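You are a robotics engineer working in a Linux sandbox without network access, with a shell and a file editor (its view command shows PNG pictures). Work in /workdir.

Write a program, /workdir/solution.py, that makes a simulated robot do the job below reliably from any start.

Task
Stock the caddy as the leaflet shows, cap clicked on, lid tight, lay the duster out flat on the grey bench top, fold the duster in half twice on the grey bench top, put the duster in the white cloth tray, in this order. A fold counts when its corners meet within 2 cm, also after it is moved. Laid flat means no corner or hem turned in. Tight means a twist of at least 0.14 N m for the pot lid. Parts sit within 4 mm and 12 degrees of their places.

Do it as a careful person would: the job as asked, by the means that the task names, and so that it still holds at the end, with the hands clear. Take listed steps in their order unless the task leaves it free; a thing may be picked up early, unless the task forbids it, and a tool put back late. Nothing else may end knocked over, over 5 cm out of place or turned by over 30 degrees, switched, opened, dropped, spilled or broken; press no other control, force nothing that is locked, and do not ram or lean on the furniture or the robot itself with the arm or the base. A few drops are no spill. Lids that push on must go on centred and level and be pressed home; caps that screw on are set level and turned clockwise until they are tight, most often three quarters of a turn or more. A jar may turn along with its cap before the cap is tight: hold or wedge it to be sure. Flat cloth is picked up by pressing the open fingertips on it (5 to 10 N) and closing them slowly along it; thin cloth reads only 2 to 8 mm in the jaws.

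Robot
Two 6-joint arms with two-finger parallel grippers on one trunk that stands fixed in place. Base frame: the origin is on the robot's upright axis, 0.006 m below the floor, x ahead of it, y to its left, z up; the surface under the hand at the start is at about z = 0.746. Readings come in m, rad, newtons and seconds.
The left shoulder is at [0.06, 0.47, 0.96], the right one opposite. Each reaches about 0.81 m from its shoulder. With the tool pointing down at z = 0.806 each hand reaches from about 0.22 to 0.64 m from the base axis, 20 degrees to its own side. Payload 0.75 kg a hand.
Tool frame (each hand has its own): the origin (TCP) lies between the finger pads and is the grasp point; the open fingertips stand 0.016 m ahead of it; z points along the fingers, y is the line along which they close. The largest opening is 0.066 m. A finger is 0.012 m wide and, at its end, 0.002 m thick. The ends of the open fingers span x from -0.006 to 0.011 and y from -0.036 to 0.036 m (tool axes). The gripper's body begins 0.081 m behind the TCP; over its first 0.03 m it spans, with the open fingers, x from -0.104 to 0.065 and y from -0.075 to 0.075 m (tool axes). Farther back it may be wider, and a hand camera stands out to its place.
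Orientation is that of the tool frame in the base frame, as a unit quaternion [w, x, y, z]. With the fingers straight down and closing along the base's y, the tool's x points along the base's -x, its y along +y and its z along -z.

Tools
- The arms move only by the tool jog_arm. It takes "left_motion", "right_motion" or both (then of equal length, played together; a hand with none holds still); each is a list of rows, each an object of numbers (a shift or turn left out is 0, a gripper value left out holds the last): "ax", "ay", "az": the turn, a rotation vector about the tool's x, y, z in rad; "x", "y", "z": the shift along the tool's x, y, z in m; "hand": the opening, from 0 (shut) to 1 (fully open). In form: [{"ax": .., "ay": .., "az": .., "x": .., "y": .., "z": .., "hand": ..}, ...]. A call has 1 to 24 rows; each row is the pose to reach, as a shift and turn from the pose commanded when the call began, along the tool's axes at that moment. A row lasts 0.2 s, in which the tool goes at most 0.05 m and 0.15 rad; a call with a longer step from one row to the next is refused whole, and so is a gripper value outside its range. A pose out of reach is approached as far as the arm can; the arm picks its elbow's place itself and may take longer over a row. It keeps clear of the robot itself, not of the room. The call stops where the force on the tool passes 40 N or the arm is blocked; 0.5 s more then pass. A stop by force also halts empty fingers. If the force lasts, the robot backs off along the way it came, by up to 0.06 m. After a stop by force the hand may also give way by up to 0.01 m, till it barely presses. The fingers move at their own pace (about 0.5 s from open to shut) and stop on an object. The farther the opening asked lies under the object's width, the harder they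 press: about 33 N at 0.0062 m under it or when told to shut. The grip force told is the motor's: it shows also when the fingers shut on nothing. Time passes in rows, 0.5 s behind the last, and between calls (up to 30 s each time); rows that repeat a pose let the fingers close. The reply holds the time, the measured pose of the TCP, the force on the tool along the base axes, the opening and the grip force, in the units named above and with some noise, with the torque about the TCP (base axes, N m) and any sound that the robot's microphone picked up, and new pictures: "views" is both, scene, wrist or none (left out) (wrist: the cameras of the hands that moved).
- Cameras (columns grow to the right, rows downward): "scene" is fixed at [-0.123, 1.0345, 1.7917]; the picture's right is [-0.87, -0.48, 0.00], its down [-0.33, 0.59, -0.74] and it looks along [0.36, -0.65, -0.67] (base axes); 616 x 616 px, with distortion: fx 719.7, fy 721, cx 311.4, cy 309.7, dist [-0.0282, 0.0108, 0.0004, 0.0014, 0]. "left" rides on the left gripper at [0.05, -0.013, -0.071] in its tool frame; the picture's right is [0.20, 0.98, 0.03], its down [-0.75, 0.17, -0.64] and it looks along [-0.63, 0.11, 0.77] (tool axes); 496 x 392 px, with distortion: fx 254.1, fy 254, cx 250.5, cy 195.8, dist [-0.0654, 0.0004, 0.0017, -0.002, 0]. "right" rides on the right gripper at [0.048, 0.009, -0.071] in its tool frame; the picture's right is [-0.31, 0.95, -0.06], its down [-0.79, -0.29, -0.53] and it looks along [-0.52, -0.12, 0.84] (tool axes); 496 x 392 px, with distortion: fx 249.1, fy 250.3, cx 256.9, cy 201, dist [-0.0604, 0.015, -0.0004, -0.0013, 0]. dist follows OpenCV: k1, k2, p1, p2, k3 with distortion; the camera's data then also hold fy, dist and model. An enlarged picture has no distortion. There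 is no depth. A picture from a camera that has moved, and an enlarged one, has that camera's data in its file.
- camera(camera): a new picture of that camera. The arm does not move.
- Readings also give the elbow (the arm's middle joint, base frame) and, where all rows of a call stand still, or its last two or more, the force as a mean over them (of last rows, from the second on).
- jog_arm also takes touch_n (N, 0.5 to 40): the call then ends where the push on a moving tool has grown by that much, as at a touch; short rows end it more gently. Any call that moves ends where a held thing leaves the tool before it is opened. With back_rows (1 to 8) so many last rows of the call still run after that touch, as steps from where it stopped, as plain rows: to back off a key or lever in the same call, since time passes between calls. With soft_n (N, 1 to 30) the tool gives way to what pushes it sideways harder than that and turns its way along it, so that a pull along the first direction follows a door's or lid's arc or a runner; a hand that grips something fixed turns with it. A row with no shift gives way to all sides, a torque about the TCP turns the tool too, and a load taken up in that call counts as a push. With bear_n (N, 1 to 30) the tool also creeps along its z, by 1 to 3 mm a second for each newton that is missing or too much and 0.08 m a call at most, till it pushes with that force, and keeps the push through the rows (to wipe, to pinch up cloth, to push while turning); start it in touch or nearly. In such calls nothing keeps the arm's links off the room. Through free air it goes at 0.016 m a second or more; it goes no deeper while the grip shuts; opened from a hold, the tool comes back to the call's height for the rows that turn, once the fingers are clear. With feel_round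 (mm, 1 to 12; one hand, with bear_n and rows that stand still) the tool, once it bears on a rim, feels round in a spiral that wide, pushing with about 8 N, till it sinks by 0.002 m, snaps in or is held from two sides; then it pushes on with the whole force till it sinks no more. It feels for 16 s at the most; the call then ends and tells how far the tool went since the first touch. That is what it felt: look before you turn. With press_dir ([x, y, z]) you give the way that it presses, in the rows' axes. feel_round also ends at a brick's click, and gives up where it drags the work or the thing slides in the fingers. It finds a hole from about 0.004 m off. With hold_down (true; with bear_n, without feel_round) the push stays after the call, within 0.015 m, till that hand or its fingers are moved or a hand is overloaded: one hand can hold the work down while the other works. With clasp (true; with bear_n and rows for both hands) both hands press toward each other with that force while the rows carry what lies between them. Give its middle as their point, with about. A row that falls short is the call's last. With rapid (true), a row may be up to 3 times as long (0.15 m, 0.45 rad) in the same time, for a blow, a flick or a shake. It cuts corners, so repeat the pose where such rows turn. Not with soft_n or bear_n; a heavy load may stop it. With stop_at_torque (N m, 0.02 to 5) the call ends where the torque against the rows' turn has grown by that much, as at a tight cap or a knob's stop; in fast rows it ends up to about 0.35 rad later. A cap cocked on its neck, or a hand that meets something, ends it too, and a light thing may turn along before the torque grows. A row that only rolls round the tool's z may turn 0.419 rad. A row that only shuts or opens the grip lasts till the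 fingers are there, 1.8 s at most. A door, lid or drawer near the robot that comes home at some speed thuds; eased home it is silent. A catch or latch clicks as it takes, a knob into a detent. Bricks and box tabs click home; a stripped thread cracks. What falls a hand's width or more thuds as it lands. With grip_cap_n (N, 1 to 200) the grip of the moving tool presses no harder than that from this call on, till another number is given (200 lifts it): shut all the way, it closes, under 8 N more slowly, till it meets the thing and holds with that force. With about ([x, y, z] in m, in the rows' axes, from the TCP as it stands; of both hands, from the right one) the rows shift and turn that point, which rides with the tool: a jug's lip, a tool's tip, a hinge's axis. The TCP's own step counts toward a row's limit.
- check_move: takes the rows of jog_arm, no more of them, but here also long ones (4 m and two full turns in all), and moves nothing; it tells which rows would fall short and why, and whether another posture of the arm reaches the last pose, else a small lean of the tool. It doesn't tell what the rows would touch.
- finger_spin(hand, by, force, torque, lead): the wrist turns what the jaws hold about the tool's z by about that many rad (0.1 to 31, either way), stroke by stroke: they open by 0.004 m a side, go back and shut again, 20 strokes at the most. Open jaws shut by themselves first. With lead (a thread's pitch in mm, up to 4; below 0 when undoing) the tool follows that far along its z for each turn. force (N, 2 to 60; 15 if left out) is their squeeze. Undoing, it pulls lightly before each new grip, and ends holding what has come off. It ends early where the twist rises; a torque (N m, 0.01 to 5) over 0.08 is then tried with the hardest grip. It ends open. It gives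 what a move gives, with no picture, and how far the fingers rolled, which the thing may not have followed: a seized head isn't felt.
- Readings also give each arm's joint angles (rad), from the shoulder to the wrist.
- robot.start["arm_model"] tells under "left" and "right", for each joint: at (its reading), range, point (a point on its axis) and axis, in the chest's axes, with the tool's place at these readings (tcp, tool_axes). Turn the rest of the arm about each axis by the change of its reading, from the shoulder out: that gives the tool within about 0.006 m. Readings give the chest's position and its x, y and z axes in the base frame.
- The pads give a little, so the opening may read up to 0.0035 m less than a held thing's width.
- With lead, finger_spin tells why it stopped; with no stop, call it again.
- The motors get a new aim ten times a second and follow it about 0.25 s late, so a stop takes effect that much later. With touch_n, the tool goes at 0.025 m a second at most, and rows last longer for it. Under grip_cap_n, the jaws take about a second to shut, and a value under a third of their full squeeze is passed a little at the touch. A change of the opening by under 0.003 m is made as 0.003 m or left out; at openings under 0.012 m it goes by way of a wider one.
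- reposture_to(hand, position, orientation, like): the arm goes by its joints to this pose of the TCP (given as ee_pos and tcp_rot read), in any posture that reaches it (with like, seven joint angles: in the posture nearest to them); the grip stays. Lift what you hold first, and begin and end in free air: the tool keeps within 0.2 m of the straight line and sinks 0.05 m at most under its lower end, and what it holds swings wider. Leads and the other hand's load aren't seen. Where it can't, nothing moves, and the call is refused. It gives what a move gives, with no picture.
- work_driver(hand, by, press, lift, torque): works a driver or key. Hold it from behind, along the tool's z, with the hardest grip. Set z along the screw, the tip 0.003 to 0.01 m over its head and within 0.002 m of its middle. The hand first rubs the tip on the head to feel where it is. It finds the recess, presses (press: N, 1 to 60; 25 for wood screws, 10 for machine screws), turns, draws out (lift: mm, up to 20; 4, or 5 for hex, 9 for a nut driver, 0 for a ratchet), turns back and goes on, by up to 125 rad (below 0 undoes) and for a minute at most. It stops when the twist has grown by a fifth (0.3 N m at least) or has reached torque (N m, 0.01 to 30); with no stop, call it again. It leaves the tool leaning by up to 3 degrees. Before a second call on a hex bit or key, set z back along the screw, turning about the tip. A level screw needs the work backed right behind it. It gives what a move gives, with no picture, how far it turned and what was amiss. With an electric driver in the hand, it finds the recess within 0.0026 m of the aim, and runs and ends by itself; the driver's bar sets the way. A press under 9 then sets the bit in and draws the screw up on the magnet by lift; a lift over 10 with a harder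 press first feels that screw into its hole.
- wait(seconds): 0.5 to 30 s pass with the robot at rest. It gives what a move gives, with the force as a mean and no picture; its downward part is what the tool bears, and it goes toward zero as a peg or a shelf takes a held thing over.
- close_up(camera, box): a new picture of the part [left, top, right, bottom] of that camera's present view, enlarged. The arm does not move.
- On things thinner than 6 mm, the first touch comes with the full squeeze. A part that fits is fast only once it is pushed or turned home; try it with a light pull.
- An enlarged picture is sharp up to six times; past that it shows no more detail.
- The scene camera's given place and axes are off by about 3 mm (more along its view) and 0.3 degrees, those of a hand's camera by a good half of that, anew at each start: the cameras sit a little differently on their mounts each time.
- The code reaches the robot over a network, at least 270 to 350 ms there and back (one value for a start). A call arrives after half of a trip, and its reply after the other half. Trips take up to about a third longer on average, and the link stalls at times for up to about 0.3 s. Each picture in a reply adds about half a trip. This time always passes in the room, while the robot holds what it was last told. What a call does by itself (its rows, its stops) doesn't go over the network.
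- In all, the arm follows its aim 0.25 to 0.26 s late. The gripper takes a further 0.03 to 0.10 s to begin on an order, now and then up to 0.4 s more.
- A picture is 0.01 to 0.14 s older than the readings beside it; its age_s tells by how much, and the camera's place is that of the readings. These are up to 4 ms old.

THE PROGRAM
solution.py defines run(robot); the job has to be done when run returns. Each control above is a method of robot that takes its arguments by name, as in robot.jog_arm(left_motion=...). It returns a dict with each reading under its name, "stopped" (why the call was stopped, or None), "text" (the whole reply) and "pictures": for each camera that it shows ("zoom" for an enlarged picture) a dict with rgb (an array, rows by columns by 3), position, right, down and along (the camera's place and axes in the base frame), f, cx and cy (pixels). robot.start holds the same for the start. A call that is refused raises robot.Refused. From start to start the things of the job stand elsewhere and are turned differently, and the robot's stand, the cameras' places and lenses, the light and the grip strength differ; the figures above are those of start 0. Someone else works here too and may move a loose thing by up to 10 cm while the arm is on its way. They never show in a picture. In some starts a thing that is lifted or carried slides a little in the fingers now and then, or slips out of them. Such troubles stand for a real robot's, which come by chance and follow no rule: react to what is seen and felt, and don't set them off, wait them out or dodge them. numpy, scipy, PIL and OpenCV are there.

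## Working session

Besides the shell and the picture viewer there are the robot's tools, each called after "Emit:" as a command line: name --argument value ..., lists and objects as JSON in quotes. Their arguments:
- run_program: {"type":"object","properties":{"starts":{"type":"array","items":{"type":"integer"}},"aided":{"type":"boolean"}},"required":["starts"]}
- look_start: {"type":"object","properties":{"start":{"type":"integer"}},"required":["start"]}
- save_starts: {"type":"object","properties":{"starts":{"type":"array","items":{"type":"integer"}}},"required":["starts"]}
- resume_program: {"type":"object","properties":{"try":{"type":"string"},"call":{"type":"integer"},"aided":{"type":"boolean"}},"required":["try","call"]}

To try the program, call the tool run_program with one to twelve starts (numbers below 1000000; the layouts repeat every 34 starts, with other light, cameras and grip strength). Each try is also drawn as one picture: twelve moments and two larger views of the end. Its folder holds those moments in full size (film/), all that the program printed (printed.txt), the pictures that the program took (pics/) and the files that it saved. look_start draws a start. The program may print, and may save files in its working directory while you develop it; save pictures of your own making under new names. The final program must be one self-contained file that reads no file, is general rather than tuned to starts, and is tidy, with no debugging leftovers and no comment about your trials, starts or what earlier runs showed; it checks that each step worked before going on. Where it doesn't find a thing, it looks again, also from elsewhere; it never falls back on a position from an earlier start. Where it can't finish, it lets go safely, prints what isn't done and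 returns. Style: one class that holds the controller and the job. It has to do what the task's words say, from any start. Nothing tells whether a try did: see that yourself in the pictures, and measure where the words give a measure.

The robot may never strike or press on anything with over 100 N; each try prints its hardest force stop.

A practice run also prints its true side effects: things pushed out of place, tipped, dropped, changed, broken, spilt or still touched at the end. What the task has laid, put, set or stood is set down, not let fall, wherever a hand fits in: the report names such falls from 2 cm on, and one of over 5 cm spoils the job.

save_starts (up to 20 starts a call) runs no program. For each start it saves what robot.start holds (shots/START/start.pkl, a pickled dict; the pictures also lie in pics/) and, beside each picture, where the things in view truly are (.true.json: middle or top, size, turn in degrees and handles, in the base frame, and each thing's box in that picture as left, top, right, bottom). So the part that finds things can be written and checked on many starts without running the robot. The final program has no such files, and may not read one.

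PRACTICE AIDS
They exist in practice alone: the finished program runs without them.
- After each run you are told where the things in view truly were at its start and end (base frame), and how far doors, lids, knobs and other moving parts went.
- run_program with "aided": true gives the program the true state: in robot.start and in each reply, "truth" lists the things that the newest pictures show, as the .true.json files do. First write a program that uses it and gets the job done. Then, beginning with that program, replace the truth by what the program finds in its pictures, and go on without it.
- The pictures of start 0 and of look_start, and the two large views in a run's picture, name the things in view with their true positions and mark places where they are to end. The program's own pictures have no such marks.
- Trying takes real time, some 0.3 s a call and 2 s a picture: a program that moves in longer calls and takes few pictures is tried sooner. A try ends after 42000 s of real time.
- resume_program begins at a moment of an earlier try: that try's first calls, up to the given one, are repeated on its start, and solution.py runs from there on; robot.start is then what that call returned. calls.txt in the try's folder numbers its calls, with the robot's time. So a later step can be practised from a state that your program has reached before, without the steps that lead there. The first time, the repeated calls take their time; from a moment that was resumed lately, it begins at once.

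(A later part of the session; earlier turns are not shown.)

View /workdir/tmp/ends153.png

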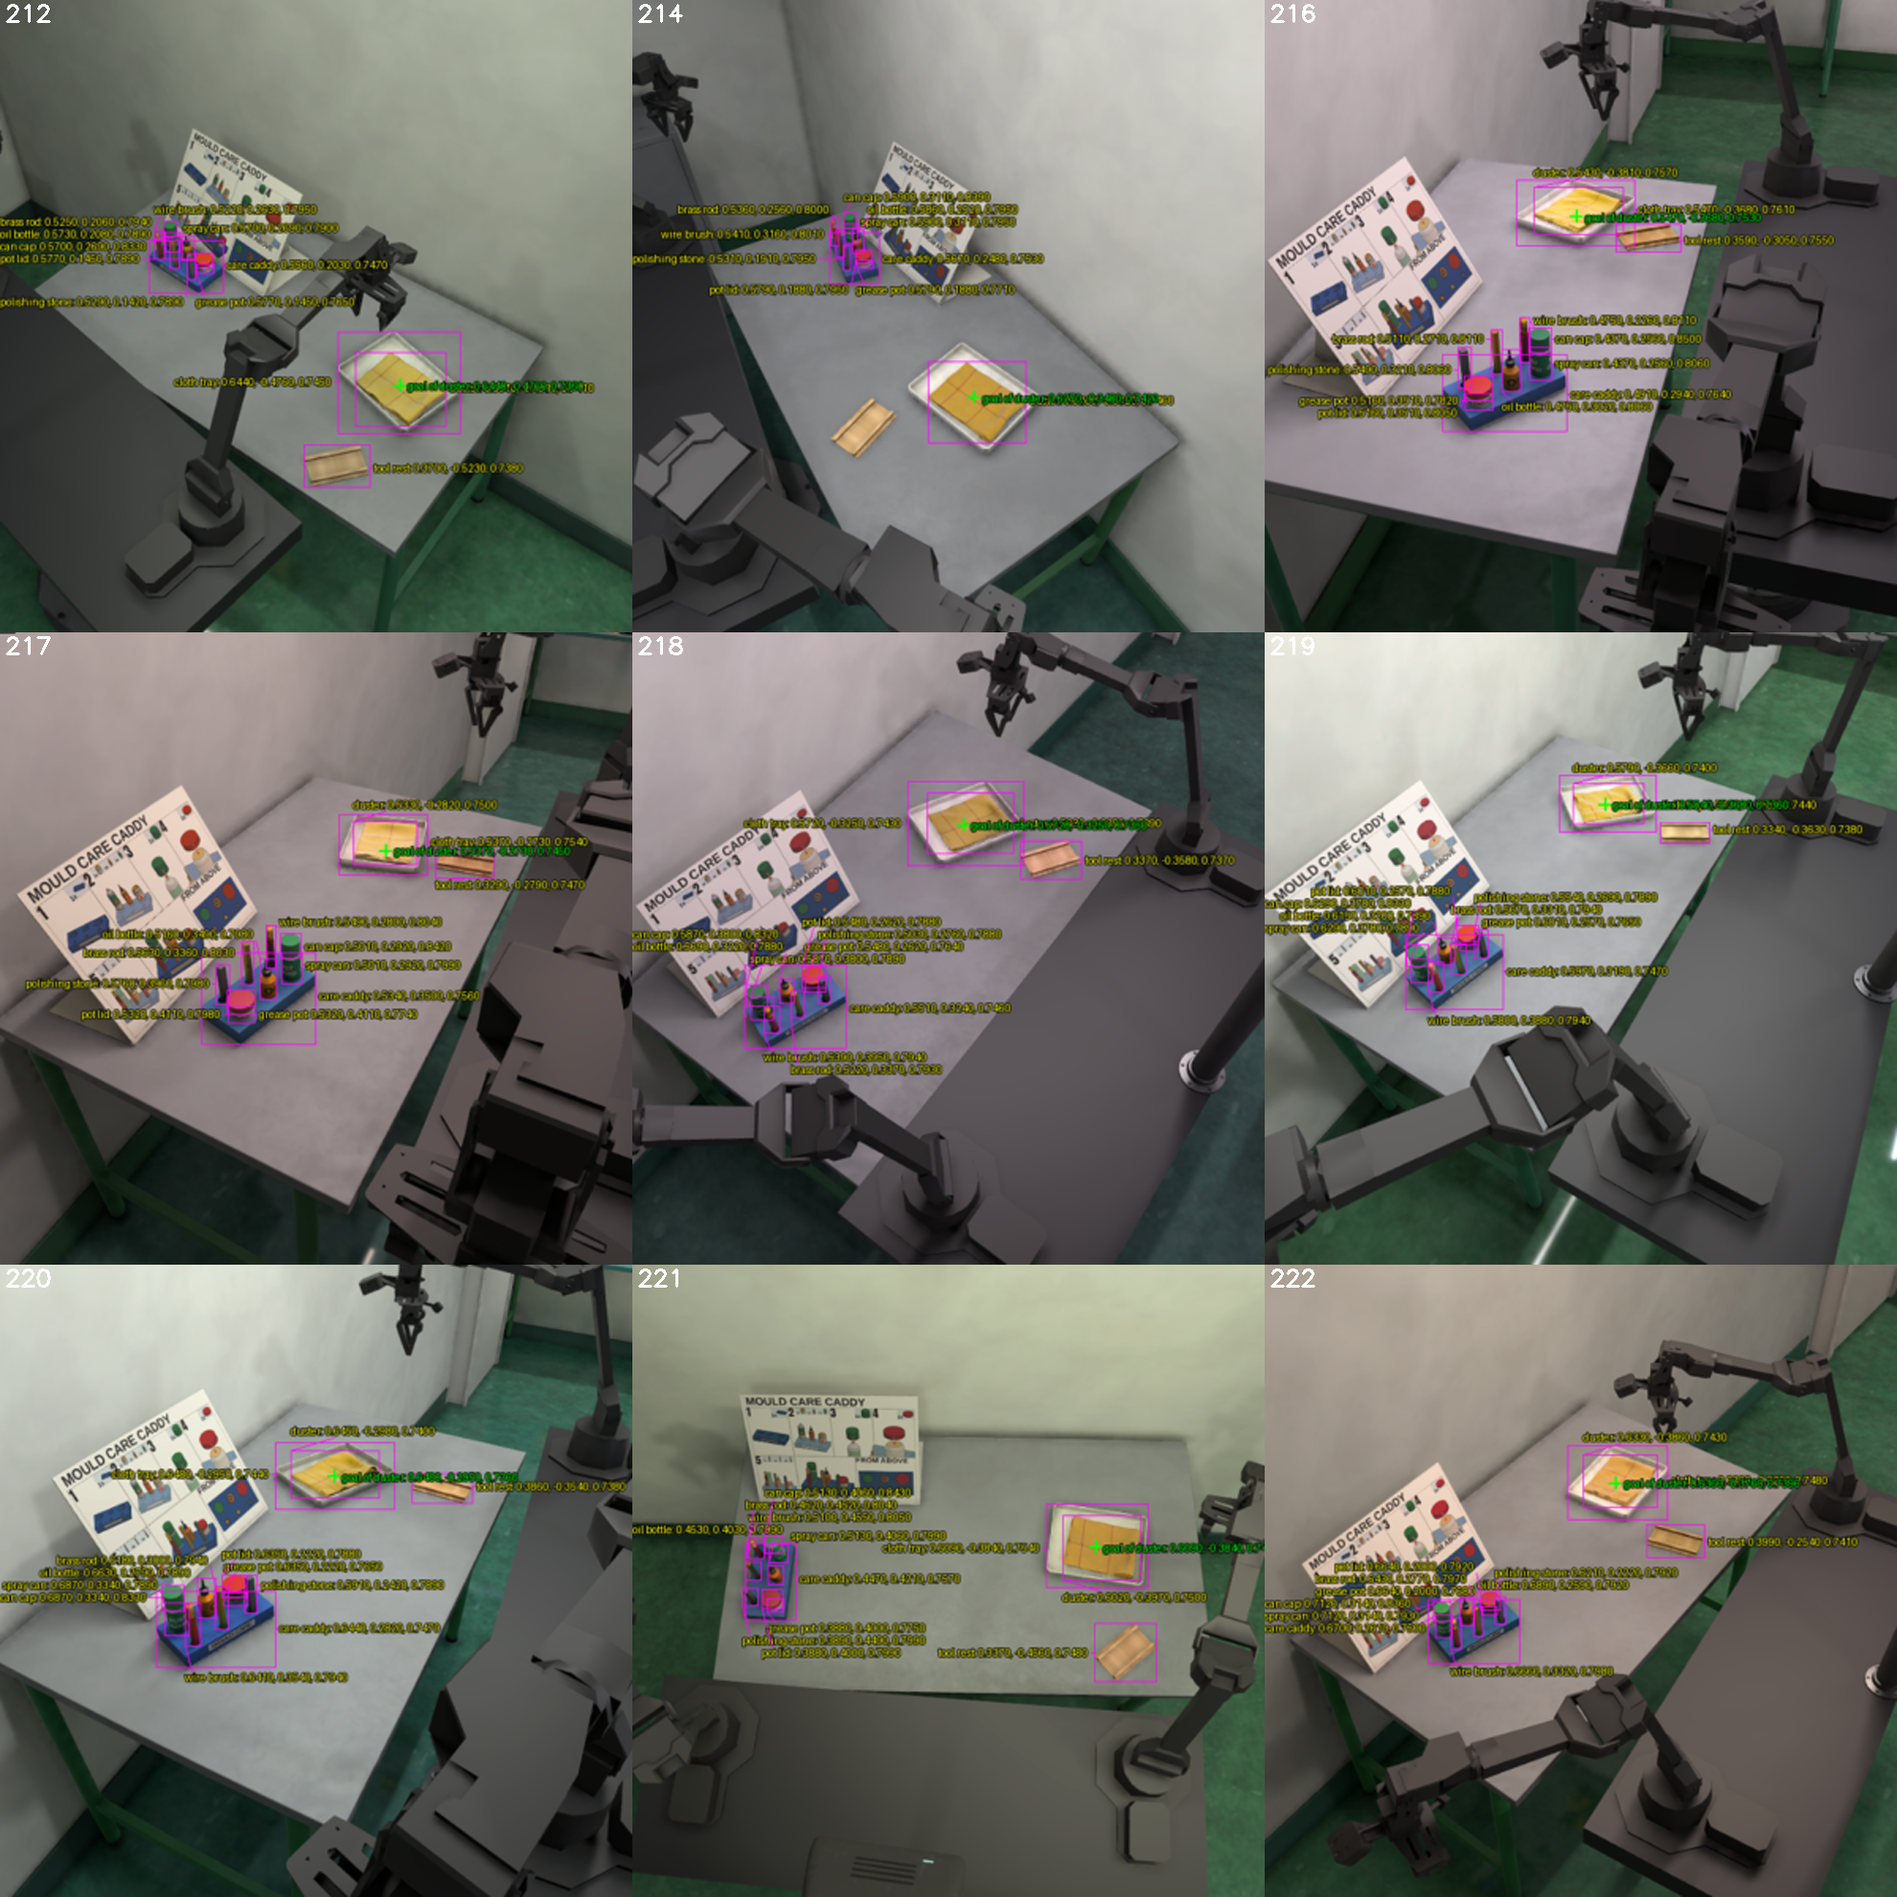

